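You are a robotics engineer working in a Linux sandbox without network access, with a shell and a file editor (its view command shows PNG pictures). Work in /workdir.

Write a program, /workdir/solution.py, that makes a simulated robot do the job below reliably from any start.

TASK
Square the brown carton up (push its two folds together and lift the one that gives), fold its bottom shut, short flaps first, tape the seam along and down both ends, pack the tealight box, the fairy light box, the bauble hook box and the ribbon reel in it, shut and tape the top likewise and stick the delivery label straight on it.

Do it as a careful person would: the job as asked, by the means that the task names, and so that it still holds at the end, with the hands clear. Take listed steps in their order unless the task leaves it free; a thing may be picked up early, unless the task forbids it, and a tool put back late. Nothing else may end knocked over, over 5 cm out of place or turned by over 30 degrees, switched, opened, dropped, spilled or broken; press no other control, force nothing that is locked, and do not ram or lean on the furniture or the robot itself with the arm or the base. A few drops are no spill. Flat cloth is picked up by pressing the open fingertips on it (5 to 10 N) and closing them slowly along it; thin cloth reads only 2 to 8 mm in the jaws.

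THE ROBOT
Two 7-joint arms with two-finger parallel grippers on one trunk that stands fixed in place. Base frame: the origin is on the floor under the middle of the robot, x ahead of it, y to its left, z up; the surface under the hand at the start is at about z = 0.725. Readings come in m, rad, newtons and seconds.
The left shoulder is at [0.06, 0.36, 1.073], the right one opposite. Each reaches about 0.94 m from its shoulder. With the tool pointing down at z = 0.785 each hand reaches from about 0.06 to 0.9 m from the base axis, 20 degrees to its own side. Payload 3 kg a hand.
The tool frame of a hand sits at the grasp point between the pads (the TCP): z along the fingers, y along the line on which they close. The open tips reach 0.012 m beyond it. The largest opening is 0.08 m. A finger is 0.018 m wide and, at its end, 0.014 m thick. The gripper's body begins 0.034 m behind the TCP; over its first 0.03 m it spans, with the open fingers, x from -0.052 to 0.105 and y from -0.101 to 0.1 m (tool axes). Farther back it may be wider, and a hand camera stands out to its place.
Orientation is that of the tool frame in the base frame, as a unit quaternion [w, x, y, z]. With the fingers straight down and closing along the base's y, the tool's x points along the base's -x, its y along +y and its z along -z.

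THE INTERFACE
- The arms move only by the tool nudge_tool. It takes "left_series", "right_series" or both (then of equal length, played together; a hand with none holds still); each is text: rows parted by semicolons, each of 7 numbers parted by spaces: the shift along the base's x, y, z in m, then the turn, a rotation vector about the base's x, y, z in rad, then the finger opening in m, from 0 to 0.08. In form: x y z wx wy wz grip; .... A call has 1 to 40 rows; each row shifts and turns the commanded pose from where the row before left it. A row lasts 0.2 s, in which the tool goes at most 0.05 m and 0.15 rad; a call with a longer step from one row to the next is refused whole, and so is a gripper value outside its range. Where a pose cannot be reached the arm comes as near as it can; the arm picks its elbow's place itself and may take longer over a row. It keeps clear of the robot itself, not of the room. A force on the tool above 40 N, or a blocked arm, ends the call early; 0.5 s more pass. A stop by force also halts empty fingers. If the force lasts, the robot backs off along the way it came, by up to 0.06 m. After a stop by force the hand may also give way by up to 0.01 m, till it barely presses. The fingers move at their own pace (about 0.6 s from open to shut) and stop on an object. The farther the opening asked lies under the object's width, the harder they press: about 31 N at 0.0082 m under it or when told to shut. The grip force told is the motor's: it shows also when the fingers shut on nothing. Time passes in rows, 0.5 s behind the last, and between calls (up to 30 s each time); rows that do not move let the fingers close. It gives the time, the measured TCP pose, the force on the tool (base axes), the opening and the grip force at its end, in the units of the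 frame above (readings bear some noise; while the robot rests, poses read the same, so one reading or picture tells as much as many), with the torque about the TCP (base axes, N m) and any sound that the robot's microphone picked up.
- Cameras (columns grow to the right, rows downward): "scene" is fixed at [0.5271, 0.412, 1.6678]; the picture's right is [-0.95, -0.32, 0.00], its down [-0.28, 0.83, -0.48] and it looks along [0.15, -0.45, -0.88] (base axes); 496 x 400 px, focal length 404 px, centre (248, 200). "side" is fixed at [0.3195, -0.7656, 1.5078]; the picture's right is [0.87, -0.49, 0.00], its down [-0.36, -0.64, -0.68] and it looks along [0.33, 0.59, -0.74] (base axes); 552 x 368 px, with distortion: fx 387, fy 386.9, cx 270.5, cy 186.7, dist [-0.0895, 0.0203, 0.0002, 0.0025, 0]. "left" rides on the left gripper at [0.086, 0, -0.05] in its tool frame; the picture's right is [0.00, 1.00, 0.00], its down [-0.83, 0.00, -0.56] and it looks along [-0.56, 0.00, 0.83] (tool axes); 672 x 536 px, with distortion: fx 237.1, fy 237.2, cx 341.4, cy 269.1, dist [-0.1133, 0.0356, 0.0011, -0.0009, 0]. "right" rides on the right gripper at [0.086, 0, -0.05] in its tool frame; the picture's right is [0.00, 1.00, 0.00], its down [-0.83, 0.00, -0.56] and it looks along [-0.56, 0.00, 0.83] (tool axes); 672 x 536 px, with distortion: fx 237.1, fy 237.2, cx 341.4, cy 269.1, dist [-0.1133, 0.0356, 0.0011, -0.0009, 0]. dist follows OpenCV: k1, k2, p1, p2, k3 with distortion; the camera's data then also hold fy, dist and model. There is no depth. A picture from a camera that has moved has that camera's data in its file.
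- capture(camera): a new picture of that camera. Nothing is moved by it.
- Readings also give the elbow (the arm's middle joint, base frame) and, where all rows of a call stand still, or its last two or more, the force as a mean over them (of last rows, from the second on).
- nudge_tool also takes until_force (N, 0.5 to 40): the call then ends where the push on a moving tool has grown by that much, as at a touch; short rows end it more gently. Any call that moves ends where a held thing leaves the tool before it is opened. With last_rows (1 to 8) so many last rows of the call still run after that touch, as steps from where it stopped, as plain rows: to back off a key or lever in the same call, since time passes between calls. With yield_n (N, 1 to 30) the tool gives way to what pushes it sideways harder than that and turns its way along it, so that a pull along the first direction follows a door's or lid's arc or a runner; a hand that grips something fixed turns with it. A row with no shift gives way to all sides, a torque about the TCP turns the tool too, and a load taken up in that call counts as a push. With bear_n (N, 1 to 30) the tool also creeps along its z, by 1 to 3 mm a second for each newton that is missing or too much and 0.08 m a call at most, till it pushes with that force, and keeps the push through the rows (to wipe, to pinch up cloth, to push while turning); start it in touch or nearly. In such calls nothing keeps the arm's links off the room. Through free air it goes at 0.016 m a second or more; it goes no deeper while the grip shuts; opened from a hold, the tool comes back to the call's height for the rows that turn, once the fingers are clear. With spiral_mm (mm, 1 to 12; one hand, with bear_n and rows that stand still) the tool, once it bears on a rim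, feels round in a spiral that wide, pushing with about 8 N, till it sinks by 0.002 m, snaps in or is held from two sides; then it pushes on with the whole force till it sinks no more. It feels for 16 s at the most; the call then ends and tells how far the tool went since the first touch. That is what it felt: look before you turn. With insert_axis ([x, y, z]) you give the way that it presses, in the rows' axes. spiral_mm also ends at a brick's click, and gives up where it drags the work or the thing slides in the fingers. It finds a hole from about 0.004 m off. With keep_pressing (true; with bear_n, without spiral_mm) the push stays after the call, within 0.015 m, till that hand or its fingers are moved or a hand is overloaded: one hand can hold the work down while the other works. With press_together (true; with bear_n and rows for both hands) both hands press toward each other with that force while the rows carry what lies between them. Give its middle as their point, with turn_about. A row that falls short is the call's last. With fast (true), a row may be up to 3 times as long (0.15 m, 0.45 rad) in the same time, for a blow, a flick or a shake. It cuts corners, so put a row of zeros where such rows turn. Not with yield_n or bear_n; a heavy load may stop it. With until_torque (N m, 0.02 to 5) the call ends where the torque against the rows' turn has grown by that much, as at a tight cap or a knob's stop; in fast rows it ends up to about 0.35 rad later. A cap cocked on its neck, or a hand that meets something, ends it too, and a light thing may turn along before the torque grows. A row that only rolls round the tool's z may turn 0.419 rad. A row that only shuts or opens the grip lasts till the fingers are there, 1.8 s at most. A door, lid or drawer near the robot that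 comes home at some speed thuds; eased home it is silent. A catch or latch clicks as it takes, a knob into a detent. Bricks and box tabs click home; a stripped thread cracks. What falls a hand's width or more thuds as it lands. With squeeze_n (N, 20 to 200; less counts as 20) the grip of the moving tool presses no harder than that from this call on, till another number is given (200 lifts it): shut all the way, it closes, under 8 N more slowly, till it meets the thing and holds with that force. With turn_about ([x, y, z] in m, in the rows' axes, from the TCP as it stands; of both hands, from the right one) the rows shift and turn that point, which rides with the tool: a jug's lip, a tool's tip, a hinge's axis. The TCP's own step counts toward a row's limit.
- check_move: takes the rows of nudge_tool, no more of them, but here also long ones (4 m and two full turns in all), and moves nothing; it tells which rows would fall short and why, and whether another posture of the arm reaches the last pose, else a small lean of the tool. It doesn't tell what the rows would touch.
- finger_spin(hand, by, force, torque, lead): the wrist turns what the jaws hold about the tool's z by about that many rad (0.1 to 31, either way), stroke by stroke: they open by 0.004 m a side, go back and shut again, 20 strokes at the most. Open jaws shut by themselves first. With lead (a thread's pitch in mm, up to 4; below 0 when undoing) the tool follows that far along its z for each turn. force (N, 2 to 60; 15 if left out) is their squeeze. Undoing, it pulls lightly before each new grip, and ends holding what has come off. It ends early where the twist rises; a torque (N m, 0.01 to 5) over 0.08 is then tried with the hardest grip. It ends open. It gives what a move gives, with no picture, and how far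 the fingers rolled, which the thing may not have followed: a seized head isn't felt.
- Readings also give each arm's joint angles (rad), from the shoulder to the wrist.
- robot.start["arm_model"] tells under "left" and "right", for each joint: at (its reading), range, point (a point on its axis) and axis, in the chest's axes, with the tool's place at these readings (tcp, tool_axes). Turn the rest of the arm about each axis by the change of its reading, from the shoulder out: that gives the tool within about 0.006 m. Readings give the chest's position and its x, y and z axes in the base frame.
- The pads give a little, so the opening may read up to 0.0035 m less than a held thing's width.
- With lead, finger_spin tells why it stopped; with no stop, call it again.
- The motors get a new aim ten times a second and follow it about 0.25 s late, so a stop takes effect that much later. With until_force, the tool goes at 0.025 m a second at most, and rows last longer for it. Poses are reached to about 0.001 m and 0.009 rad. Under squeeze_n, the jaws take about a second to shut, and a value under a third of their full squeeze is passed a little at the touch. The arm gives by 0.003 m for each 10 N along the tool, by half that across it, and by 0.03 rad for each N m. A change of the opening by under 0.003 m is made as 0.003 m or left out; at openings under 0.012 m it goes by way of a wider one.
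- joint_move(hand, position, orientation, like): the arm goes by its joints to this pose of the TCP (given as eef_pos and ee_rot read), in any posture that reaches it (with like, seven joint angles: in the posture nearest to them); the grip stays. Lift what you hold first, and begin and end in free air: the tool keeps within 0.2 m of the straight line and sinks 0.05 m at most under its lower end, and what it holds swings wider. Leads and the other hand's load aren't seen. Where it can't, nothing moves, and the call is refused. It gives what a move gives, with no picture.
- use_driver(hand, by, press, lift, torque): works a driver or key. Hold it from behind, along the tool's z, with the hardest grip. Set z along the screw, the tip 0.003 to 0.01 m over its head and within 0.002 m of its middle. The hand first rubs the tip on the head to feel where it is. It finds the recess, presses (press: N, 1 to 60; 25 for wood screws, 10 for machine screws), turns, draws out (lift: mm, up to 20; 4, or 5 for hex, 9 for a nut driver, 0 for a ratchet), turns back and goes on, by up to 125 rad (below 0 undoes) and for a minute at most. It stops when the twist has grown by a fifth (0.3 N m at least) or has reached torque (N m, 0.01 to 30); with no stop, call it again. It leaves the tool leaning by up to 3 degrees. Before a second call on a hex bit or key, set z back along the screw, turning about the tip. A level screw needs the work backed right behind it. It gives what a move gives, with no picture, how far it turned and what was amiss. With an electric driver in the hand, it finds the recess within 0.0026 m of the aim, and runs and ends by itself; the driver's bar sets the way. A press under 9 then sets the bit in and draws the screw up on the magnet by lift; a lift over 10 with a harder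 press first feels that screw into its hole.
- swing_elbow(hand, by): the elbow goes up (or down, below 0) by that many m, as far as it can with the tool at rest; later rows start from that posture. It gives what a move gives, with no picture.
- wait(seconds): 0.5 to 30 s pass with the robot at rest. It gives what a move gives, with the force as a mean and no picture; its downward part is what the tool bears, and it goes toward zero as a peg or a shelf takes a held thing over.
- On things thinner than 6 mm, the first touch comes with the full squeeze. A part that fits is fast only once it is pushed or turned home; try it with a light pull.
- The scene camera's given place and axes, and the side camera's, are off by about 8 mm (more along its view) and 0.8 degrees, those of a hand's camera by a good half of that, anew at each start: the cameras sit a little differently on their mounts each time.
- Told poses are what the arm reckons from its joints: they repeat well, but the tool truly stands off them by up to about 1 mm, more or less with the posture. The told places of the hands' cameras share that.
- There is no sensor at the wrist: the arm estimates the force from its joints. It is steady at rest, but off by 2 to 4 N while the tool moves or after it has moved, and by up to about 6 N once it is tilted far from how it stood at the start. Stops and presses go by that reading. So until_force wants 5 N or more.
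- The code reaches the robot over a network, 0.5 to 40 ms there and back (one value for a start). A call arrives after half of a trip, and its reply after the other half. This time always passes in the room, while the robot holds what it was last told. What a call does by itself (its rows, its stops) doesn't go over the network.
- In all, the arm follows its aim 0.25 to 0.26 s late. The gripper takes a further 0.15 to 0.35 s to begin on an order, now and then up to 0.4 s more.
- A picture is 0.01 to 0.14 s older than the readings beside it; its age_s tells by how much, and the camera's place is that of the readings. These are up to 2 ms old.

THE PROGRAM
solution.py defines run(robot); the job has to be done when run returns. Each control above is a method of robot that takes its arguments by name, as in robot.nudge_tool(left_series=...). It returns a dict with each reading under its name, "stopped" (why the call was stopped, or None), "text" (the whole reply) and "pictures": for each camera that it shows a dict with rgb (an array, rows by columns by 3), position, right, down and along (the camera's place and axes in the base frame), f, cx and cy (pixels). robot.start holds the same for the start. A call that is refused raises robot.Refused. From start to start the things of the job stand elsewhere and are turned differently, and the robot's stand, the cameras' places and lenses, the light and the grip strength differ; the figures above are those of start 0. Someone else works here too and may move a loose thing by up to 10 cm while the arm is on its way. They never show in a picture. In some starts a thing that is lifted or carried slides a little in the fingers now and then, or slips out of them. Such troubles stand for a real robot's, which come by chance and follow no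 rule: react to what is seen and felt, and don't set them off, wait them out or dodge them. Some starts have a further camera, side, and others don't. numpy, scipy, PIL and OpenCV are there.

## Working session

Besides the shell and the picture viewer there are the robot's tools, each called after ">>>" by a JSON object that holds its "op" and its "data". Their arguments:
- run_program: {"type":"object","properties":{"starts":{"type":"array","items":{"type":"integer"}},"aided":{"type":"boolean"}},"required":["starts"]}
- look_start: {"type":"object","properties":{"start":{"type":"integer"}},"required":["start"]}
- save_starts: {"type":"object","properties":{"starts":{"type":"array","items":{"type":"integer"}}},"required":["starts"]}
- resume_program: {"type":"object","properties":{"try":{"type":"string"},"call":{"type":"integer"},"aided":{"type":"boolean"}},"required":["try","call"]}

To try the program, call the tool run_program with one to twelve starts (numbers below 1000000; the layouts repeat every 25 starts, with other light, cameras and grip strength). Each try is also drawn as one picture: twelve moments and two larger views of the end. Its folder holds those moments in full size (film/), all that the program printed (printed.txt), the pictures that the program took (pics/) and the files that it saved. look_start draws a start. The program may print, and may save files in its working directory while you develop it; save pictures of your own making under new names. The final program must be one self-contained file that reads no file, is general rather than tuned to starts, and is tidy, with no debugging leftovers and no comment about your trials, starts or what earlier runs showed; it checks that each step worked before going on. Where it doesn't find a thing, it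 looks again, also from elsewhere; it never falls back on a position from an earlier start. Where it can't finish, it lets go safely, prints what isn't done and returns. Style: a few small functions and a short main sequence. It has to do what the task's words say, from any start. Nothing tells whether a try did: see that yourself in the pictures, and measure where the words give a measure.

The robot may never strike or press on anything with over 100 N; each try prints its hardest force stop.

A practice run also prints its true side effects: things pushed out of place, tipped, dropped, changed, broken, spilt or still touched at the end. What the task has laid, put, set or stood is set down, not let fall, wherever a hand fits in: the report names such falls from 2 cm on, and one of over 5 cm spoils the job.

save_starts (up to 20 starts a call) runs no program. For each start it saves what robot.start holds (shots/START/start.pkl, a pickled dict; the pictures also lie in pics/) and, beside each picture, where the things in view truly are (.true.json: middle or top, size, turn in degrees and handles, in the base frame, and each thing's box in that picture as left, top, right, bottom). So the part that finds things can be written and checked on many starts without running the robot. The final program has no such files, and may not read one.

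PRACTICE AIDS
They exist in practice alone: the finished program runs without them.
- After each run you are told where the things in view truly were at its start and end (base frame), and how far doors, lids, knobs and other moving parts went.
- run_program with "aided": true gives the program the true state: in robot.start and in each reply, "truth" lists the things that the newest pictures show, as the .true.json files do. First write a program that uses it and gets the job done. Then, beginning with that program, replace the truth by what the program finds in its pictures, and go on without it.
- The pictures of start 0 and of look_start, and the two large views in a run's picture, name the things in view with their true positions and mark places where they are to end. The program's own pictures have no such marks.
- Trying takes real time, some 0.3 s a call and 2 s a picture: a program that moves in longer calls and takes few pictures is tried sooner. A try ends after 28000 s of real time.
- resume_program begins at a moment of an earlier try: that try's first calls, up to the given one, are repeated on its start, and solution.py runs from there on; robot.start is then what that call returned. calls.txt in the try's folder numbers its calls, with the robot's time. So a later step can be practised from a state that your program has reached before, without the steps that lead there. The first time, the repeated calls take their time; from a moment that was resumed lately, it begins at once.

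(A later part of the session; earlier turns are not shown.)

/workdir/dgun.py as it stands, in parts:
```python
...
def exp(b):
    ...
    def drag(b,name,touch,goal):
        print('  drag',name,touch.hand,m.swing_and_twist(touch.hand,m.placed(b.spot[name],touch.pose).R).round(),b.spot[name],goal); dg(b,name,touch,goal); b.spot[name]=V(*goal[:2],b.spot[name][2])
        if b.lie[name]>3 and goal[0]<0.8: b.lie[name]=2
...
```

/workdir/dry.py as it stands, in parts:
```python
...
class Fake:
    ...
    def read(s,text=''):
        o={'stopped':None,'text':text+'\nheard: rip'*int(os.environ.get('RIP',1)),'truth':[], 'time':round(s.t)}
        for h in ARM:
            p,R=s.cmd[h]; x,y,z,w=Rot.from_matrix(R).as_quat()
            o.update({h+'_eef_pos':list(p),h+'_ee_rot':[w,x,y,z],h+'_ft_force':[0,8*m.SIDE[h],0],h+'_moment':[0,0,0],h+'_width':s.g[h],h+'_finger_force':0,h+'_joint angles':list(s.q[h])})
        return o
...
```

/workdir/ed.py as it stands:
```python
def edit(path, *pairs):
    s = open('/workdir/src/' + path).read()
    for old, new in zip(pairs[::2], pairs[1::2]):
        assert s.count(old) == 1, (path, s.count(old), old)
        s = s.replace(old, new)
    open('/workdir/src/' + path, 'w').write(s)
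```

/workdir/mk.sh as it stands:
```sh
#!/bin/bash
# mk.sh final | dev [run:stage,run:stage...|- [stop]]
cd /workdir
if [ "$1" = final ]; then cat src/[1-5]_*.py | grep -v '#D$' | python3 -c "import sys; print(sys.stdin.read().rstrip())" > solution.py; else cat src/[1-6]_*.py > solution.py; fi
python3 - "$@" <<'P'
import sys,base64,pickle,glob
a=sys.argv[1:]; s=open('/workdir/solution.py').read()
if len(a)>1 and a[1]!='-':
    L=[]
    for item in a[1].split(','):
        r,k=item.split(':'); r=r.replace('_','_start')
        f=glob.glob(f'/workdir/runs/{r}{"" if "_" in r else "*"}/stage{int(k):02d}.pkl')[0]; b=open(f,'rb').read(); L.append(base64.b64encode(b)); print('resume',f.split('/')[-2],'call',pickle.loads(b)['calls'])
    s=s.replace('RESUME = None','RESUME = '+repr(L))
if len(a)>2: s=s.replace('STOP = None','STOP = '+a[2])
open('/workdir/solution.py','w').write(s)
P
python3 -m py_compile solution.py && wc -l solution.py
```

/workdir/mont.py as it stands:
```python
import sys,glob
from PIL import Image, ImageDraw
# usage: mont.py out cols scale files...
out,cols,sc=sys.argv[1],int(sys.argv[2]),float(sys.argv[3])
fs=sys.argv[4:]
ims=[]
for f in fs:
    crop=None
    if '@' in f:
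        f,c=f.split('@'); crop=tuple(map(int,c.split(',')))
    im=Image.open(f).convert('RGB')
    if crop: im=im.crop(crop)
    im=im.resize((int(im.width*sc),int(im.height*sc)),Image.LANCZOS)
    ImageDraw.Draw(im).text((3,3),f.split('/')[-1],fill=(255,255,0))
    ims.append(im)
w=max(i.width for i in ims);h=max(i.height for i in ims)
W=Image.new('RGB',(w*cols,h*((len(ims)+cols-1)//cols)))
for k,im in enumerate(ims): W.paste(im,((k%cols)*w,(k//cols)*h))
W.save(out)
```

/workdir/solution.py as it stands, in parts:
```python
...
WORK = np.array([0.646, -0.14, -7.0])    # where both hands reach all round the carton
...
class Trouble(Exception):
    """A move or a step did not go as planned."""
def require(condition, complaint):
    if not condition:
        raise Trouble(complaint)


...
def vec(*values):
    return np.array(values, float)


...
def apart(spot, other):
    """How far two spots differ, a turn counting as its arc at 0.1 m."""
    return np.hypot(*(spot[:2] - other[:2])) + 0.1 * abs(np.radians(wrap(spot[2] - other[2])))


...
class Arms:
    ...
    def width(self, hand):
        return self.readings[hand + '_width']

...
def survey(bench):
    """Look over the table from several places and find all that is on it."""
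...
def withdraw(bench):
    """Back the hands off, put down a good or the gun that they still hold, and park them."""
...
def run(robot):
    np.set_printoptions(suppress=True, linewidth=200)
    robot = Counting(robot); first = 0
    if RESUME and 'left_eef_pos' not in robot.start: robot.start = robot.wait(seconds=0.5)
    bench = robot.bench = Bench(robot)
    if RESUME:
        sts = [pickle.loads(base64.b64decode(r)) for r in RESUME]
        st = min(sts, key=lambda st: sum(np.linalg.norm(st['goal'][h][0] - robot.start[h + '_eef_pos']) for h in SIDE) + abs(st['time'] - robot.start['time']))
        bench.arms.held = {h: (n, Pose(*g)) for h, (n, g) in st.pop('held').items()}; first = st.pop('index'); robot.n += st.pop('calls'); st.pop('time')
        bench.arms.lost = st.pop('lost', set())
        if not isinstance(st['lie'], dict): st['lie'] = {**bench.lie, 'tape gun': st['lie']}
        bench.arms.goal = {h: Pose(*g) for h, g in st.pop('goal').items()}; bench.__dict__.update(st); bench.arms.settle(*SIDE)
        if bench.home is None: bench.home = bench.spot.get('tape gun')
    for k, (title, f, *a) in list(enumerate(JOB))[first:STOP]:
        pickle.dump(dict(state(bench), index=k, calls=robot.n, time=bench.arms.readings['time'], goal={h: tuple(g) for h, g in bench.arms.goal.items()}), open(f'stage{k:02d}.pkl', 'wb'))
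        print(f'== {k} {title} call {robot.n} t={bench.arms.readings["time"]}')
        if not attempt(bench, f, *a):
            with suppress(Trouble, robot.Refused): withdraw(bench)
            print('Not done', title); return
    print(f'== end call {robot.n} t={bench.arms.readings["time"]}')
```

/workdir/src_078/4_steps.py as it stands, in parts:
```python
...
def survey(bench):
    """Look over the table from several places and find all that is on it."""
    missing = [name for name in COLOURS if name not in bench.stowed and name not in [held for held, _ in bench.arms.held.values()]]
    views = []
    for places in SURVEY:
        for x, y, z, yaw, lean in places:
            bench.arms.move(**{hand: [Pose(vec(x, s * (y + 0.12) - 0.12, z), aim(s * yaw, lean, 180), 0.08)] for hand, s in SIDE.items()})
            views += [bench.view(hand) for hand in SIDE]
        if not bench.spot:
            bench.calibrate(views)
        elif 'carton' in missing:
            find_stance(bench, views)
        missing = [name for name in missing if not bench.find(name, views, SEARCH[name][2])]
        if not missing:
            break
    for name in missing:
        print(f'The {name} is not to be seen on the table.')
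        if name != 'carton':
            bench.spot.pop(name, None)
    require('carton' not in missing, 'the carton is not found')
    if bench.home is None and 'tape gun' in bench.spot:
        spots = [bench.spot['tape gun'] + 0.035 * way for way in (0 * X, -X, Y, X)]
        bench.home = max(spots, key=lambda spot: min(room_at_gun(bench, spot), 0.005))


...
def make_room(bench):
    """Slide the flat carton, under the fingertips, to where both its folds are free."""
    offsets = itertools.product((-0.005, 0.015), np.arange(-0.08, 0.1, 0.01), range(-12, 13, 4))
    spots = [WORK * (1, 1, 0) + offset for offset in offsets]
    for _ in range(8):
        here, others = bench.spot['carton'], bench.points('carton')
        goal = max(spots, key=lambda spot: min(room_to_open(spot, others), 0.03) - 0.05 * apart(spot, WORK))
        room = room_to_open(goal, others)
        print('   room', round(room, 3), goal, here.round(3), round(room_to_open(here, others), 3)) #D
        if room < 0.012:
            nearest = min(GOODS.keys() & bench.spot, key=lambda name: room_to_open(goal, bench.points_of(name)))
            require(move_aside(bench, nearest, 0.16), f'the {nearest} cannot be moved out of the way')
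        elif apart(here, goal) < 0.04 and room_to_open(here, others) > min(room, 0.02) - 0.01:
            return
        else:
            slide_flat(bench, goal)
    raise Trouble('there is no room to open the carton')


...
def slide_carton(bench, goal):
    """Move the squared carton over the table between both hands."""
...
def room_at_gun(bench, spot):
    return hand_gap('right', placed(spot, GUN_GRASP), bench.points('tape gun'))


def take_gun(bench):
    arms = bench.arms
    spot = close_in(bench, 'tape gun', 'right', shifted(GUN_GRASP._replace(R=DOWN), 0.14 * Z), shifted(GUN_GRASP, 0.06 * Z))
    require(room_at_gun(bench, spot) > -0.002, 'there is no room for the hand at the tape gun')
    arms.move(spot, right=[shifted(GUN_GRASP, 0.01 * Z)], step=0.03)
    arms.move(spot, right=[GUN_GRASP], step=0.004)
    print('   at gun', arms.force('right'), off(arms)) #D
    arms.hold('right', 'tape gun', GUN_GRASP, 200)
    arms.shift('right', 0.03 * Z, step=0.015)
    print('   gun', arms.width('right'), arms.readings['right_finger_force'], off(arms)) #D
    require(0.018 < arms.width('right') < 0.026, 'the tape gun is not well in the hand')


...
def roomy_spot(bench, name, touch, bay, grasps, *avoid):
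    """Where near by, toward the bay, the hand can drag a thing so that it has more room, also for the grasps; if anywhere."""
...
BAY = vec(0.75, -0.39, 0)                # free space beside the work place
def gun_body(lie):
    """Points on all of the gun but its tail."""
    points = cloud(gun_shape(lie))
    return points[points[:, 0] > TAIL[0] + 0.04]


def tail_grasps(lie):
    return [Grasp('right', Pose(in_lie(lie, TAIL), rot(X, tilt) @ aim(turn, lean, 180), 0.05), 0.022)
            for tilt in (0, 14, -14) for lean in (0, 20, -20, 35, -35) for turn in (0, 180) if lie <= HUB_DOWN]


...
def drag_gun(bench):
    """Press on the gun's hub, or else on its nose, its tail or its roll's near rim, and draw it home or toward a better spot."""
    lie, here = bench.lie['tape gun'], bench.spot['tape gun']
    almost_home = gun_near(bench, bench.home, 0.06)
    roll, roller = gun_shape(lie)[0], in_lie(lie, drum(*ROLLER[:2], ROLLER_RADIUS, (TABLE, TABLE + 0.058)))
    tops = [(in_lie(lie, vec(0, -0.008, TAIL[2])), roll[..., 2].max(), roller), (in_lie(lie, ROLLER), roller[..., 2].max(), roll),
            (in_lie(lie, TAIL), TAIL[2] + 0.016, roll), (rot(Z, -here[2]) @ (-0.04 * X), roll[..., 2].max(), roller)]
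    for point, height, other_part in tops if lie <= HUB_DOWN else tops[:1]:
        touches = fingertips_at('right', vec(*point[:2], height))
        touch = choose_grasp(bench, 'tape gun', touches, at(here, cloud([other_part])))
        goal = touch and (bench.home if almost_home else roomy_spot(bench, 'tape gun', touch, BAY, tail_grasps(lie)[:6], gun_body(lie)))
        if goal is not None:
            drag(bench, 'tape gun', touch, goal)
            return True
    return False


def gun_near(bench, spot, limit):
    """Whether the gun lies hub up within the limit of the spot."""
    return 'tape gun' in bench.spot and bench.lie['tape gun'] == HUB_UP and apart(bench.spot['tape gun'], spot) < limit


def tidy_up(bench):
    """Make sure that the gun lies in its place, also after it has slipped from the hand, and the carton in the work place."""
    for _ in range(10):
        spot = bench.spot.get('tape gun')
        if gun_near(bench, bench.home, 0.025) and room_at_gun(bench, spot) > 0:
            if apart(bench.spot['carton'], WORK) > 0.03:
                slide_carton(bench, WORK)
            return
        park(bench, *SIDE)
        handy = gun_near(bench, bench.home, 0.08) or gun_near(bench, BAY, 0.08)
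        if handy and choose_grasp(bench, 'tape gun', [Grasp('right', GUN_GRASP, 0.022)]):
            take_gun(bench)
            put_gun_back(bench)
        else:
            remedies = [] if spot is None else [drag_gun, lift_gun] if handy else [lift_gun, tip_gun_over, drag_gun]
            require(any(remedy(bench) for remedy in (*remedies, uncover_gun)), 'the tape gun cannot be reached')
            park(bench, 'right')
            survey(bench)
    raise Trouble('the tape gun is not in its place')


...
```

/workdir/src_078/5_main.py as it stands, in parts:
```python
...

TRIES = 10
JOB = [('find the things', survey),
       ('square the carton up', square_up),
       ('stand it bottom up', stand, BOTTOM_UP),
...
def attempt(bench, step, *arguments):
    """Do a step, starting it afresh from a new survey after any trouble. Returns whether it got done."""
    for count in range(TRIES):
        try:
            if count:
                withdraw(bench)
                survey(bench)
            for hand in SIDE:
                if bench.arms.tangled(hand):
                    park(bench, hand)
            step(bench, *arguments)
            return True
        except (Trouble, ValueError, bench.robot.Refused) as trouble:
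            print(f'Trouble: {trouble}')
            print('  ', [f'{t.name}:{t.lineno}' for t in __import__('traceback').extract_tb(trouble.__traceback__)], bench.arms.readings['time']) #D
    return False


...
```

```bash
cd /workdir; grep -B8 -A8 "no way there" runs/078_start194/log.txt | cut -c1-220; grep -v "sight" runs/078_start187/log.txt | sed -n '/== 4/,/== 5/p' | cut -c1-200 | head -30
```

```text
   taped [1. 1. 1.] [80, 80]
== 14 stick the label on call 351 t=731.8
   sight label 1 1.81 [ 0.7859 -0.6982 18.3693] 
   slope 33 [ 0.7859385  -0.69823422 18.36929305]
   sight label 1 0.06 [ 0.7862 -0.699  18.4858] 
   sight carton 1 1.58 [  0.6391  -0.1367 -10.048 ] [-1. 90. 90. 90. 90.]
   pinned [-1.6 -2.3 15.2]
   untangle right [0.909, 0.468, -1.306, 1.874, 0.487, 1.183, -0.562]
Trouble: it found no way there; nothing moved
   ['attempt:1856', 'stick_label:1789', 'lay_label:1761', 'park:807', 'untangle:224', 'f:1884', 'call:67', '_answer:53'] 781.2
   untangle right [0.915, 0.459, -1.307, 1.881, 0.485, 1.175, -0.562]
   sight carton 8 1.35 [  0.6382  -0.1348 -10.2883] [-2. 90. 90. 90. 90.]
   sight carton 8 0.53 [ 0.6522 -0.1342 -9.8094] [1. 0. 0. 0. 0.]
   sight carton 8 1.34 [  0.6381  -0.1348 -10.2756] [-2. 90. 90. 90. 90.]
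   sight tape gun 8 1.74 [ 0.891  -0.4782  7.3317] 
   sight carton 2 1.44 [ 0.6378 -0.1371 -9.7958] [-1. 90. 90. 90. 90.]
   sight label 2 1.48 [  0.6261  -0.1046 -10.1294] 
== 4 tape the bottom call 117 t=271.5
   pressed [-1.5  2.1 19.1]
   at gun [-1.3 -0.9  2.6] (array([-0.1, -0.3, -0.4]), array([-0. ,  1.3, -1.1]))
   gun 0.0221 20.1 (array([-0.4, -0.4, -1.3]), array([-0.3,  0.1, -2.1]))
   roll [ 0.132 -0.047  4.     0.008] 0 28 [ 0.   0.1 -5. ] -0.25 0.0221 [ 0.6 -0.5 -0.6] [-0.42  0.95  0.76  1.25  0.74  1.02  1.39] 
   roll [ 0.126 -0.046  3.     0.004] 4 6 [ 4.   2.5 -4.4] -0.61 0.0221 [ 6.5 -2.2 -1.3] [-0.43  0.92  0.76  1.29  0.75  1.02  1.41] 
   roll [ 0.126 -0.046  3.     0.004] 5.3 2 [ 4.8  2.  -4. ] -0.71 0.0227 [ 6.5 -1.4 -1.2] [-0.43  0.92  0.76  1.28  0.75  1.03  1.43] 
   roll [ 0.126 -0.046  3.     0.004] 6.6 2 [ 4.8  2.2 -3.5] -0.83 0.023 [ 6.  -1.4 -1. ] [-0.42  0.93  0.75  1.27  0.75  1.05  1.46] heard: rip
   roll [ 0.126 -0.028  3.     0.004] 6.6 6 [ 4.   1.2 -5.8] -0.76 0.023 [ 5.6 -1.8 -1.6] [-0.42  0.9   0.75  1.26  0.75  1.06  1.48] 
   roll [ 0.126 -0.028  3.     0.004] 7.9 2 [ 4.4  1.8 -5.6] -0.96 0.0237 [ 6.1 -1.7 -2. ] [-0.42  0.91  0.75  1.25  0.75  1.08  1.5 ] heard: rip
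   roll [ 0.126 -0.01   3.     0.004] 7.9 6 [ 4.6  1.3 -6.1] -0.62 0.0237 [ 5.7 -2.1 -1.6] [-0.42  0.89  0.75  1.24  0.75  1.09  1.53] 
   roll [ 0.126 -0.01   3.     0.004] 9.2 2 [ 4.3  2.1 -6.3] -0.76 0.024 [ 6.4 -1.1 -1.5] [-0.42  0.89  0.75  1.23  0.75  1.1   1.55] heard: rip
   roll [ 0.074  0.008 -4.     0.004] 0 31 [ 3.5  1.  15.5] -0.34 0.0221 [ 3.3 -0.7  8.1] [-0.65  0.6   0.93  1.7   0.95  0.9   1.17] heard: rip, rip
   steady [-3.6  2.1 17.4]
   roll [-0.106  0.008 -6.     0.008] 0 25 [ 2.5  1.5 22.4] -0.62 0.0221 [ 6.6 -0.2  8. ] [-1.06 -0.23  1.16  2.33  1.62  1.29  0.84] heard: rip, rip, rip, rip
   roll [ -0.128  -0.012 -62.      0.004] 0 19 [-3.7  2.2 -3.9] 0.21 0.0221 [-1.7  0.9 -2.1] [-0.35 -0.64  0.9   3.03  2.42  1.3  -0.37] heard: rip
   roll [ -0.126  -0.013 -62.      0.004] -5 5 [-4.5  3.  -4.3] 0.45 0.0243 [-2.4 -0.4 -3.8] [-0.37 -0.63  0.92  3.03  2.45  1.32 -0.47] heard: rip
   roll [ -0.126  -0.029 -62.      0.004] -5 5 [-2.8  2.8 -3.6] 0.34 0.0243 [-1.9 -0.2 -2.8] [-0.41 -0.55  0.95  3.02  2.46  1.33 -0.54] 
   roll [ -0.126  -0.029 -62.      0.004] -6.3 2 [-3.4  3.2 -4.2] 0.36 0.0246 [-2.7 -0.3 -4.1] [-0.42 -0.55  0.95  3.02  2.46  1.34 -0.56] 
   roll [ -0.126  -0.029 -62.      0.004] -7.6 2 [-3.6  3.2 -4.6] 0.41 0.0253 [-2.5  0.3 -4.4] [-0.42 -0.54  0.96  3.02  2.47  1.35 -0.59] heard: rip
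   roll [ -0.126  -0.045 -62.      0.004] -7.6 5 [-3.5  3.  -3.8] 0.43 0.0253 [-2.6  0.1 -4.7] [-0.49 -0.46  1.01  3.01  2.48  1.37 -0.67] 
   roll [ -0.126  -0.045 -62.      0.004] -8.9 2 [-5.1  2.6 -3.9] 0.57 0.0259 [-2.9 -0.  -5.5] [-0.49 -0.46  1.01  3.01  2.48  1.38 -0.69] 
   roll [ -0.126  -0.045 -62.      0.004] -10.2 2 [-3.9  2.8 -5.2] 0.53 0.0266 [-2.7 -0.4 -4.8] [-0.49 -0.46  1.02  3.02  2.5   1.39 -0.72] 
   roll [ -0.126  -0.045 -62.      0.004] -11.5 2 [-3.   3.1 -5. ] 0.59 0.0269 [-2.5  0.4 -4.4] [-0.5  -0.45  1.02  3.02  2.5   1.4  -0.75] 
   roll [ -0.126  -0.045 -62.      0.004] -12.8 2 [-3.8  2.5 -3.9] 0.62 0.0275 [-3.3  0.9 -5.9] [-0.51 -0.45  1.03  3.02  2.5   1.4  -0.78] 
   roll [ -0.122  -0.044 -30.      0.001] 0 26 [-4.   2.7 -1.2] 0.13 0.025 [-1.8  0.3  0. ] [-0.58 -0.39  0.85  2.71  1.94  1.21  0.24] 
   roll [ -0.158  -0.044 -30.      0.009] 0 6 [ 0.7  2.3 -5.6] -0.13 0.0246 [ 1.5 -1.2  0.5] [-0.5  -0.53  0.82  2.81  2.01  1.25  0.27] 
   gun back 0.0224 [ 0.4 -0.4 -3.9] (array([ 0.1, -0.4,  0.3]), array([ 0.1, -0.7,  1.4])) heard: snap
   taped [1. 1. 1.] [60, 62]
== 5 put the tape gun down call 174 t=378.2
```

```bash
cd /workdir; ls runs/078_start187/film | tail -4; ls runs/078_start187/look*is_taped* runs/078_start187/look*label_on_top*; cat lk.py | head -30
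```

```text
08_538s.png
09_673s.png
10_883s.png
11_946s.png
runs/078_start187/look039_tape_is_taped.pkl
runs/078_start187/look040_tape_is_taped.pkl
runs/078_start187/look041_tape_is_taped.pkl
runs/078_start187/look042_tape_is_taped.pkl
runs/078_start187/look105_tape_is_taped.pkl
runs/078_start187/look106_tape_is_taped.pkl
runs/078_start187/look107_tape_is_taped.pkl
runs/078_start187/look108_tape_is_taped.pkl
runs/078_start187/look114_stick_label_label_on_top.pkl
runs/078_start187/look115_stick_label_label_on_top.pkl
runs/078_start187/look118_stick_label_label_on_top.pkl
runs/078_start187/look119_stick_label_label_on_top.pkl
"""lk.py out cols scale run:idx[:cam][@crop]... montage of look pickles"""
import sys,glob,pickle,cv2,os,subprocess
fs=[]
for a in sys.argv[4:]:
    crop=''
    if '@' in a: a,crop=a.split('@'); crop='@'+crop
    r,i,*c=a.split(':'); L=sorted(glob.glob(f'runs/{r.replace("_","_start")}{"" if "_" in r else "*"}/look*.pkl')); f=L[int(i)] if i.startswith('-') else [x for x in L if f'look{int(i):03d}' in x][0]
    d=pickle.load(open(f,'rb'))
    for cam in c or d['pics']:
        o=f'/tmp/{r}_{os.path.basename(f)[4:-4]}_{cam}.png'; cv2.imwrite(o,d['pics'][cam]['rgb'][...,::-1]); fs.append(o+crop)
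subprocess.run(['python3','mont.py',*sys.argv[1:4],*fs])
```

View /workdir/runs/078_start187/film.png

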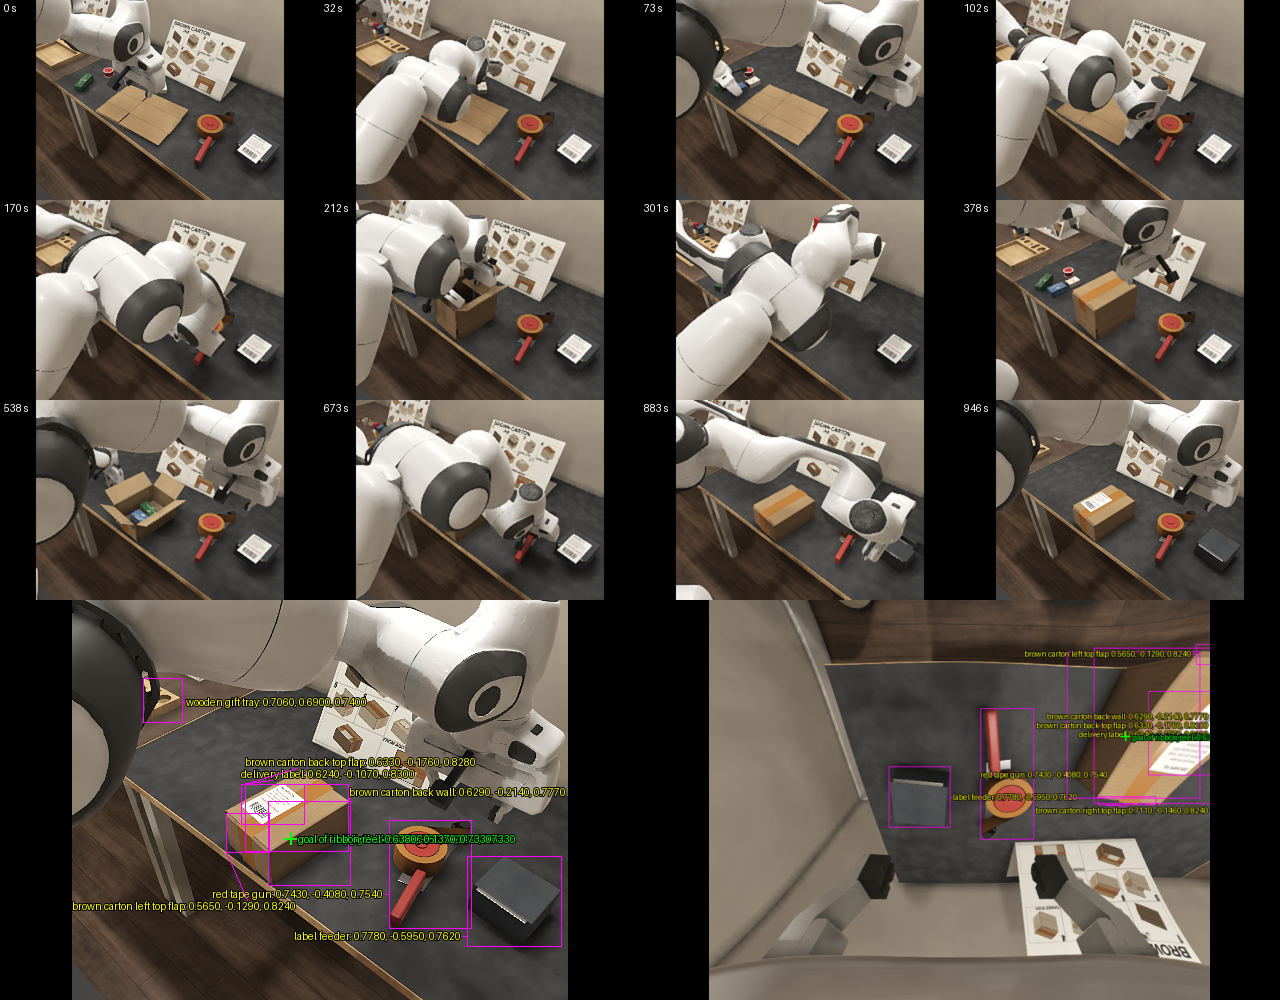

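```bash
cd /workdir; A=""; for s in 187 182 189 191; do L=$(ls runs/078_start$s/look*tape_is_taped.pkl | sed 's/.*look\([0-9]*\)_.*/\1/' | sed 's/^0*//'); set -- $L; A="$A 078_$s:$3 078_$s:$4 078_$s:$7 078_$s:$8"; done; echo $A; python3 lk.py /tmp/a.png 4 0.55 $A
```

```text
078_187:41 078_187:42 078_187:107 078_187:108 078_182:37 078_182:38 078_182:89 078_182:90 078_189:57 078_189:58 078_189:109 078_189:110 078_191:40 078_191:41 078_191:94 078_191:95
```

View /tmp/a.png

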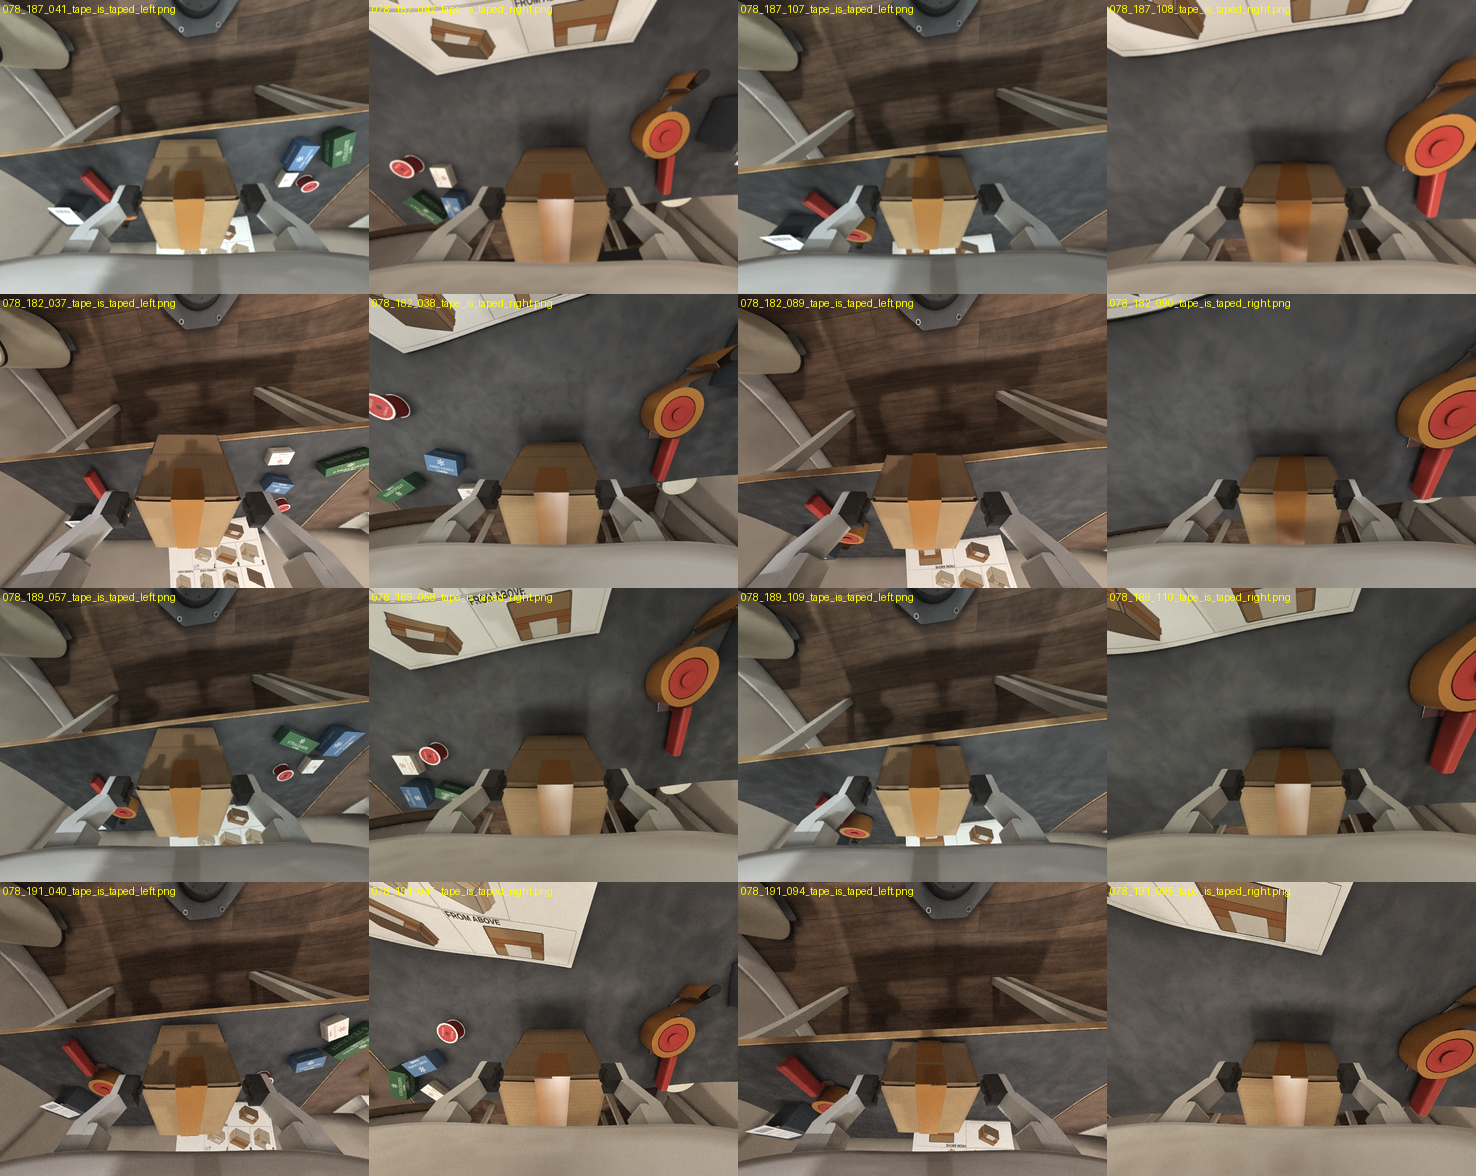

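```bash
cd /workdir; grep -n " 30[0-9]\.[0-9] s\| 29[0-9]\.[0-9] s" runs/076_start187/calls.txt; ./mk.sh dev 076_187:4 6; python3 - <<'E'
s=open('/workdir/solution.py').read()
s=s.replace("""        if bench.home is None: bench.home = bench.spot.get('tape gun')
""","""        if bench.home is None: bench.home = bench.spot.get('tape gun')
        bench.arms.lost.add('tape gun'); bench.arms.goal['right'] = bench.arms.goal['right']._replace(grip=0); bench.arms.goal['left'] = bench.arms.goal['left']._replace(grip=bench.arms.width('left')); withdraw(bench); survey(bench)
""")
open('/workdir/solution.py','w').write(s)
E
```

```text
126:126 290.9 s nudge_tool
127:127 291.0 s capture
128:128 292.1 s nudge_tool
129:129 293.2 s nudge_tool
130:130 295.1 s nudge_tool
131:131 296.4 s nudge_tool
132:132 301.3 s nudge_tool
133:133 302.8 s wait
134:134 303.6 s nudge_tool
135:135 304.5 s nudge_tool
136:136 305.9 s nudge_tool
137:137 306.8 s nudge_tool
138:138 307.7 s nudge_tool
139:139 308.5 s nudge_tool
resume 076_start187 call 117
1924 solution.py
```

>>> {"op": "resume_program", "data": {"try": "076_start187", "call": 132, "aided": false}}

```text
start 187: the program ran to its end; ended at 7284 s after 2614 calls; force stops 0; side effects: none; picture: runs/079_start187/film.png
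truly, at the start (base frame, m): brown carton middle [0.659, -0.015, 0.727], turned -83.0 degrees; tealight box middle [0.611, 0.287, 0.743], turned -156.0 degrees; brown carton inside top [0.615, -0.021, 0.803], turned -83.0 degrees; fairy light box middle [0.831, 0.151, 0.745], turned -121.0 degrees; bauble hook box middle [0.858, -0.053, 0.737], turned -133.0 degrees; ribbon reel middle [0.763, 0.268, 0.74], turned -65.0 degrees; delivery label middle [0.752, -0.592, 0.8], turned -97.0 degrees; brown carton back bottom flap middle [0.588, -0.175, 0.736], turned to 0.0 degrees (shut 90.0, open 0.0); brown carton right bottom flap middle [0.596, -0.209, 0.729], turned to -0.0 degrees (shut 90.0, open 0.0); brown carton back wall middle [0.676, -0.164, 0.736], turned to 178.0 degrees (shut 90.0, open 0.0); brown carton left wall middle [0.655, 0.019, 0.733], turned to 2.0 degrees (shut 90.0, open 0.0); brown carton left top flap middle [0.739, 0.029, 0.733], turned to 0.0 degrees (shut 90.0, open 0.0); brown carton left bottom flap middle [0.571, 0.01, 0.733], turned to 0.0 degrees (shut 90.0, open 0.0); brown carton front bottom flap middle [0.571, -0.026, 0.727], turned to 0.0 degrees (shut 90.0, open 0.0); brown carton back top flap middle [0.765, -0.154, 0.736], turned to 0.0 degrees (shut 90.0, open 0.0); brown carton front top flap middle [0.747, -0.005, 0.727], turned to 0.0 degrees (shut 90.0, open 0.0)
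truly, at the end (base frame, m): brown carton middle [0.65, -0.063, 0.851], turned 173.0 degrees; tealight box middle [0.611, 0.287, 0.743], turned -156.0 degrees; brown carton inside top [0.641, -0.139, 0.896], turned 173.0 degrees; fairy light box middle [0.618, 0.181, 0.745], turned 168.0 degrees; bauble hook box middle [0.721, 0.179, 0.737], turned 171.0 degrees; ribbon reel middle [0.763, 0.268, 0.74], turned -65.0 degrees; delivery label middle [0.752, -0.592, 0.8], turned -97.0 degrees; label feeder middle [0.778, -0.595, 0.762], turned -97.0 degrees; red tape gun middle [0.739, -0.414, 0.754], turned 19.0 degrees; brown carton back wall middle [0.632, -0.215, 0.851], turned to 90.1 degrees (shut 90.0, open 0.0); brown carton back bottom flap middle [0.636, -0.177, 0.902], turned to 90.1 degrees (shut 90.0, open 0.0); brown carton left bottom flap middle [0.714, -0.148, 0.898], turned to 90.0 degrees (shut 90.0, open 0.0); brown carton right bottom flap middle [0.568, -0.131, 0.898], turned to 90.0 degrees (shut 90.0, open 0.0); brown carton back top flap middle [0.632, -0.215, 0.763], turned to 1.0 degrees (shut 90.0, open 0.0); brown carton left wall middle [0.752, -0.152, 0.851], turned to 89.9 degrees (shut 90.0, open 0.0); brown carton front bottom flap middle [0.645, -0.101, 0.902], turned to 90.3 degrees (shut 90.0, open 0.0)
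truly, parts that move: brown carton back bottom flap turns from 90 (shut) to 0 (open) degrees: 0 at the start, -100 to 90.3 on the way, 90.1 at the end; brown carton right bottom flap turns from 90 (shut) to 0 (open) degrees: -0 at the start, -0 to 104.1 on the way, 90 at the end; brown carton back wall turns from 90 (shut) to 0 (open) degrees: 178 at the start, 45 to 178 on the way, 90.1 at the end; brown carton left wall turns from 90 (shut) to 0 (open) degrees: 2 at the start, 2 to 135 on the way, 89.9 at the end; brown carton left top flap turns from 90 (shut) to 0 (open) degrees: 0 at the start, 0 to 0 on the way, 0 at the end; brown carton left bottom flap turns from 90 (shut) to 0 (open) degrees: 0 at the start, 0 to 104.3 on the way, 90 at the end; brown carton front bottom flap turns from 90 (shut) to 0 (open) degrees: 0 at the start, -99.5 to 90.3 on the way, 90.3 at the end; brown carton back top flap turns from 90 (shut) to 0 (open) degrees: 0 at the start, 0 to 3.2 on the way, 1 at the end
Trouble: a thing has slipped from the hand
Trouble: the tape gun is not in its place
Trouble: the tape gun is not in its place
Trouble: the tape gun is not in its place
Trouble: the tape gun is not in its place
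Trouble: the tape gun is not in its place
Trouble: the tape gun is not in its place
Trouble: the tape gun is not in its place
Trouble: the tape gun is not in its place
Trouble: the tape gun is not in its place
Trouble: the tape gun is not in its place
Not done put the tape gun down
```

```bash
cd /workdir; grep -v "sight \(carton\|label\|tea\|fairy\|bau\|ribb\)\|roll \[" runs/079_start187/log.txt | awk '!/sight tape gun/ || $5>1.0' | cut -c1-170 | head -110
```

```text
   untangle right [-0.885, 0.199, 0.693, 1.897, -0.147, 1.094, -0.129]
   sight tape gun 8 1.35 [  0.9641  -0.2387 -86.203 ] 
   sight tape gun 8 1.35 [  0.9641  -0.2387 -86.203 ] 
== 4 tape the bottom call 138 t=329.7
   sight tape gun 1 1.06 [  0.9648  -0.2402 -87.2332] 
   poke tape gun 1 [  0.965  -0.24  -87.233] [ 28. -26.   0.  48.]
   dragged [-0.16 -0.08  1.03] [2.3 0.8 3.6]
   sight tape gun 8 1.29 [  0.8128  -0.3221 -92.4837] 
   sight tape gun 8 1.29 [  0.8128  -0.3221 -92.4837] 
   poke tape gun 1 [  0.814  -0.319 -94.238] [10. -1.  0. 86.]
   dragged [-0.044 -0.071  1.754] [1.6 1.8 5.8]
   sight tape gun 8 1.14 [  0.7835  -0.3785 -95.522 ] 
   sight tape gun 8 1.14 [  0.7832  -0.378  -95.7553] 
   slide [ 0.64  -0.139 -6.859] [ 0.66   0.04  -6.675] [1.1 9.7 2.2] [ 0.2 -8.2 -0.5]
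   sight tape gun 8 1.25 [  0.7834  -0.3781 -95.2136] 
   sight tape gun 8 1.25 [  0.7834  -0.3781 -95.2136] 
   sight tape gun 1 1.15 [  0.7852  -0.3783 -95.7172] 
   sight tape gun 1 1.21 [  0.7843  -0.3942 -96.2069] 
   sight tape gun 1 1.22 [  0.7859  -0.3783 -95.8265] 
   picked tape gun 0.0218 0.022
   hanging 0.0221 [ 0.7  0.  -4.6] [-0.22, -0.3, 0.03]
   laid 0.0221 [ 1.2 -0.3 -1.7] [-0.2, -0.11, 0.34] 
   sight tape gun 8 1.73 [ 0.7626 -0.3938  1.9681] 
   sight tape gun 8 1.7 [ 0.7618 -0.3935  2.1515] 
   slide [ 0.662  0.041 -6.778] [ 0.646 -0.14  -7.   ] [-0.1 10.9  3.2] [-2.  -8.6 -0.8]
   pressed [-1.3  2.5 19. ]
   sight tape gun 1 1.72 [ 0.7637 -0.3936  2.102 ] 
   sight tape gun 1 1.71 [ 0.7613 -0.3946  2.207 ] 
   at gun [-0.4 -2.   2.6] (array([-0. , -0.8,  1.4]), array([ 0.1, -0.1,  0.1]))
   gun 0.0221 20.3 (array([-0.2,  0.7, -0.7]), array([-0.2,  1. , -0.1]))
   steady [-2.9  1.8 19.1]
Trouble: a thing has slipped from the hand
   ['attempt:1856', 'tape:1326', 'run_tape:1295', 'put_gun_back:1233', 'move:179', 'require:33'] 767.8
   sight tape gun 8 1.74 [ 0.7606 -0.4023 15.2943] 
   sight tape gun 8 1.74 [ 0.7612 -0.4019 15.3678] 
   taped [1. 1. 1.] [59, 63]
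== 5 put the tape gun down call 325 t=832.4
   sight tape gun 1 1.71 [ 0.7607 -0.4035 15.3873] 
   poke tape gun 0 [ 0.761 -0.403 15.387] [ -3.  10.   0. 195.]
   dragged [ 0.006  0.009 -5.893] [-3.9 -2.7  8.8]
   sight tape gun 8 1.73 [ 0.7675 -0.3936 15.4133] 
   sight tape gun 8 1.7 [ 0.7667 -0.394  15.3789] 
   sight tape gun 1 1.71 [ 0.7669 -0.3951 15.4974] 
   poke tape gun 0 [ 0.767 -0.395 15.497] [ -3.  10.   0. 195.]
   dragged [-0.     0.    -6.003] [0.2 0.  7.9]
   sight tape gun 8 1.71 [ 0.7672 -0.3937 15.3744] 
   sight tape gun 8 1.69 [ 0.7669 -0.3938 15.3544] 
   sight tape gun 1 1.71 [ 0.7672 -0.3956 15.5425] 
   poke tape gun 0 [ 0.767 -0.396 15.543] [ -3.  10.   0. 196.]
   dragged [-0.001  0.001 -6.048] [-0.1 -1.6  8.8]
   sight tape gun 8 1.74 [ 0.7688 -0.3934 15.5362] 
   sight tape gun 8 1.7 [ 0.7679 -0.3938 15.4751] 
   sight tape gun 1 1.71 [ 0.7677 -0.3949 15.6227] 
   poke tape gun 0 [ 0.768 -0.395 15.623] [ -3.  10.   0. 196.]
   dragged [-0.001 -0.    -6.128] [ 1.6 -1.4  6.9]
   sight tape gun 8 1.72 [ 0.7691 -0.3936 15.4778] 
   sight tape gun 8 1.71 [ 0.7685 -0.3937 15.5089] 
   sight tape gun 1 1.68 [ 0.7683 -0.3951 15.5039] 
   poke tape gun 0 [ 0.768 -0.395 15.504] [ -3.  10.   0. 196.]
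   dragged [-0.002  0.    -6.01 ] [ 0.7 -0.4  6.9]
   sight tape gun 8 1.73 [ 0.7684 -0.3937 15.5545] 
   sight tape gun 8 1.71 [ 0.7682 -0.3937 15.5411] 
   untangle left [-0.881, 0.164, 0.815, 1.953, -0.134, 1.077, -0.014]
   sight tape gun 1 1.7 [ 0.7683 -0.3947 15.6975] 
   poke tape gun 0 [ 0.768 -0.395 15.697] [ -3.  10.   0. 196.]
   dragged [-0.002 -0.    -6.203] [-0.1 -2.   6.8]
   sight tape gun 8 1.69 [ 0.7695 -0.3934 15.5766] 
   sight tape gun 8 1.66 [ 0.7689 -0.3935 15.6092] 
   sight tape gun 1 1.7 [ 0.7682 -0.395  15.7789] 
   poke tape gun 0 [ 0.768 -0.395 15.779] [ -3.  10.   0. 196.]
   dragged [-0.002  0.    -6.285] [ 2.9 -1.3  6. ]
   sight tape gun 8 1.73 [ 0.7695 -0.3932 15.6135] 
   sight tape gun 8 1.72 [ 0.7689 -0.3934 15.589 ] 
   sight tape gun 1 1.71 [ 0.7688 -0.3953 15.6754] 
   poke tape gun 0 [ 0.769 -0.395 15.675] [ -3.  10.   0. 196.]
   dragged [-0.002  0.    -6.181] [ 2.3 -2.   7.1]
   sight tape gun 8 1.75 [ 0.7696 -0.3935 15.6189] 
   sight tape gun 8 1.75 [ 0.7697 -0.3935 15.6184] 
   sight tape gun 1 1.71 [ 0.7694 -0.3948 15.7857] 
   poke tape gun 0 [ 0.769 -0.395 15.786] [ -3.  10.   0. 196.]
   dragged [-0.003 -0.    -6.291] [ 2.6 -2.2  5.3]
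   sight tape gun 8 1.75 [ 0.7684 -0.3928 15.9999] 
   sight tape gun 8 1.71 [ 0.7683 -0.3934 15.7278] 
   untangle right [0.653, 0.257, -0.958, 1.895, 0.234, 1.105, -0.4]
   sight tape gun 1 1.72 [ 0.7681 -0.3947 15.9295] 
   poke tape gun 0 [ 0.768 -0.395 15.929] [ -3.  10.   0. 196.]
   dragged [-0.001 -0.    -6.435] [1.7 0.3 6.1]
   sight tape gun 8 1.73 [ 0.7688 -0.3933 15.756 ] 
   sight tape gun 8 1.71 [ 0.7686 -0.3933 15.8138] 
Trouble: the tape gun is not in its place
   ['attempt:1856', 'tidy_up:1702'] 1436.6
   sight tape gun 8 1.74 [ 0.769  -0.3932 15.7919] 
   sight tape gun 8 1.73 [ 0.7681 -0.3932 15.8527] 
   sight tape gun 1 1.71 [ 0.7681 -0.3951 15.8672] 
   poke tape gun 0 [ 0.768 -0.395 15.867] [ -3.  10.   0. 196.]
   dragged [-0.002  0.    -6.373] [ 2.9 -1.4  7.3]
   sight tape gun 8 1.73 [ 0.7687 -0.3931 15.76  ] 
   sight tape gun 8 1.71 [ 0.7682 -0.3931 15.8367] 
   sight tape gun 1 1.71 [ 0.7681 -0.3946 16.0115] 
   poke tape gun 0 [ 0.768 -0.395 16.012] [ -3.  10.   0. 196.]
   dragged [-0.002 -0.    -6.517] [-0.1  0.7  7.6]
   sight tape gun 8 1.71 [ 0.7692 -0.393  15.8467] 
   sight tape gun 8 1.74 [ 0.769  -0.3929 15.9503] 
   sight tape gun 1 1.65 [ 0.7688 -0.3945 15.8428] 
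   poke tape gun 0 [ 0.769 -0.395 15.843] [ -3.  10.   0. 196.]
   dragged [-0.002 -0.    -6.348] [ 0.8 -1.8  7.8]
   sight tape gun 8 1.72 [ 0.769  -0.3925 16.0152] 
   sight tape gun 8 1.69 [ 0.769  -0.3931 15.715 ] 
   sight tape gun 1 1.71 [ 0.769  -0.3946 16.0095] 
   poke tape gun 0 [ 0.769 -0.395 16.01 ] [ -3.  10.   0. 196.]
```

```bash
cd /workdir; python3 - <<'E'
from ed import edit
edit('4_steps.py', """        spots = [bench.spot['tape gun'] + 0.035 * way for way in (0 * X, -X, Y, X)]
        bench.home = max(spots, key=lambda spot: min(room_at_gun(bench, spot), 0.005))
""", """        bench.home = with_room(bench, bench.spot['tape gun'])
""", """def take_gun(bench):
""", '''def with_room(bench, spot):
    """The spot, or one right beside it if the hand has more room at the gun there."""
    return max((spot + 0.035 * way for way in (0 * X, -X, Y, X)), key=lambda near: min(room_at_gun(bench, near), 0.005))


def take_gun(bench):
''', """    almost_home = gun_near(bench, bench.home, 0.06)
""", """    almost_home, home = gun_near(bench, bench.home, 0.06), with_room(bench, vec(*bench.home[:2], here[2]))
""", """        goal = touch and (bench.home if almost_home else roomy_spot(bench, 'tape gun', touch, BAY, tail_grasps(lie)[:6], gun_body(lie)))
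        if goal is not None:
""", """        goal = touch and (home if almost_home else roomy_spot(bench, 'tape gun', touch, BAY, tail_grasps(lie)[:6], gun_body(lie)))
        if goal is not None and apart(goal, here) > 0.008:
""", """    for _ in range(10):
        spot = bench.spot.get('tape gun')
        if gun_near(bench, bench.home, 0.025) and room_at_gun(bench, spot) > 0:
            if apart(bench.spot['carton'], WORK) > 0.03:
                slide_carton(bench, WORK)
            return
""", """    for _ in range(8):
        spot = bench.spot.get('tape gun')
        if gun_near(bench, bench.home, 0.025) and room_at_gun(bench, spot) > 0:
            break
""", """    raise Trouble('the tape gun is not in its place')
""", """    require(gun_near(bench, bench.home, 0.025), 'the tape gun is not in its place')
    if apart(bench.spot['carton'], WORK) > 0.03:
        slide_carton(bench, WORK)
""")
edit('5_main.py', """TRIES = 10
""", """TRIES = 10
PATIENCE = 900                   # seconds after which a step is not started afresh
""", """    for count in range(TRIES):
        try:
""", """    begun = bench.arms.readings['time']
    for count in range(TRIES):
        if bench.arms.readings['time'] > begun + PATIENCE:
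            break
        try:
""")
E
cat src/[1-5]_*.py > solution.py; sed -i "s/dg(b,name,touch,goal); b.spot/dg(b,name,touch,goal); b.spot/" dgun.py; time timeout 100 python3 dgun.py 12 2 tape,0,0.768,-0.394,15.6 tape,0,0.761,-0.403,15.4 tape,0,0.765,-0.41,30 2>&1 | tail -22; grep -n "def slide_carton" -A22 src/4_steps.py
```

```text
225:def slide_carton(bench, goal):
226-    """Move the squared carton over the table between both hands."""
227-    def clasp(side, spare, lift=0):
228-        return on_wall(side, (rim(bench) - 0.025 + lift) * Z, spare, 25)
229-
230-    arms = bench.arms
231-    spot = approach(bench, 'carton', **{hand: clasp(s, 0.07, 0.08) for hand, s in SIDE.items()})
232-    arms.move(spot, **both(clasp, [0.025]))
233-    arms.move(spot, **both(clasp, [-0.006]), step=0.005)
234-    print('   slide', spot.round(3), goal.round(3), arms.force('left'), arms.force('right')) #D
235-    arms.move(goal, **both(clasp, [-0.006, 0.015]), step=0.008, turn=2)
236-    arms.move(goal, **both(clasp, [0.05], [0.08]))
237-    bench.spot['carton'] = goal
238-    inspect_carton(bench)
239-    park(bench, *SIDE)
240-
241-
242-def roll_over(bench):
243-    """Take the carton by its long walls between both hands, turn it by a quarter and set it down."""
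244-    arms = bench.arms
245-    start, offset, lean = ROLLS[bench.stance]
246-    hold = -0.008 if lean else -0.006
247-    first = MIDDLE[bench.stance] * Z + offset
real	1m40.010s
user	1m36.022s
sys	0m2.138s
```

```bash
cd /workdir; nproc; i=0; for c in tape,0,0.768,-0.394,15.6 tape,0,0.761,-0.403,15.4 tape,0,0.765,-0.41,30; do i=$((i+1)); OMP_NUM_THREADS=1 timeout 45 python3 -u dgun.py 12 2 $c > /tmp/d$i.txt 2>&1 & done; wait; tail -n +5 /tmp/d[123].txt | cut -c1-170; grep -n "def sight\|def look\|def find\|Bench\." dry.py
```

```text
2
==> /tmp/d1.txt <==
CASE tape,0,0.768,-0.394,15.6
  drag tape gun right [ -3.  10.   0. 196.] [ 0.768 -0.394 15.6  ] [ 0.732 -0.396 15.6  ]
  s 8
start 12 done 56 calls 148 s

==> /tmp/d2.txt <==
CASE tape,0,0.761,-0.403,15.4
  drag tape gun right [ -3.  10.   0. 195.] [ 0.761 -0.403 15.4  ] [ 0.732 -0.396 15.4  ]
  s 8
start 12 done 56 calls 148 s

==> /tmp/d3.txt <==
CASE tape,0,0.765,-0.41,30
  drag tape gun right [ -5.   9.   0. 210.] [ 0.765 -0.41  30.   ] [ 0.767 -0.361 30.   ]
  drag tape gun right [ -5.   9.   0. 210.] [ 0.767 -0.361 30.   ] [ 0.735 -0.39  30.   ]
98:    def look(b,name,*h,**k): return b.spot[name]
99:    m.survey=survey; m.JOB[0]=('survey',survey); m.Bench.look=look; m.Bench.stays=lambda *a:True; m.Bench.view=lambda *a:FV()
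100:    m.Bench.sight=lambda b,name,views,spot,form,area=None,raised=0: m.Sighting(2 if area else 0,spot,form)
```

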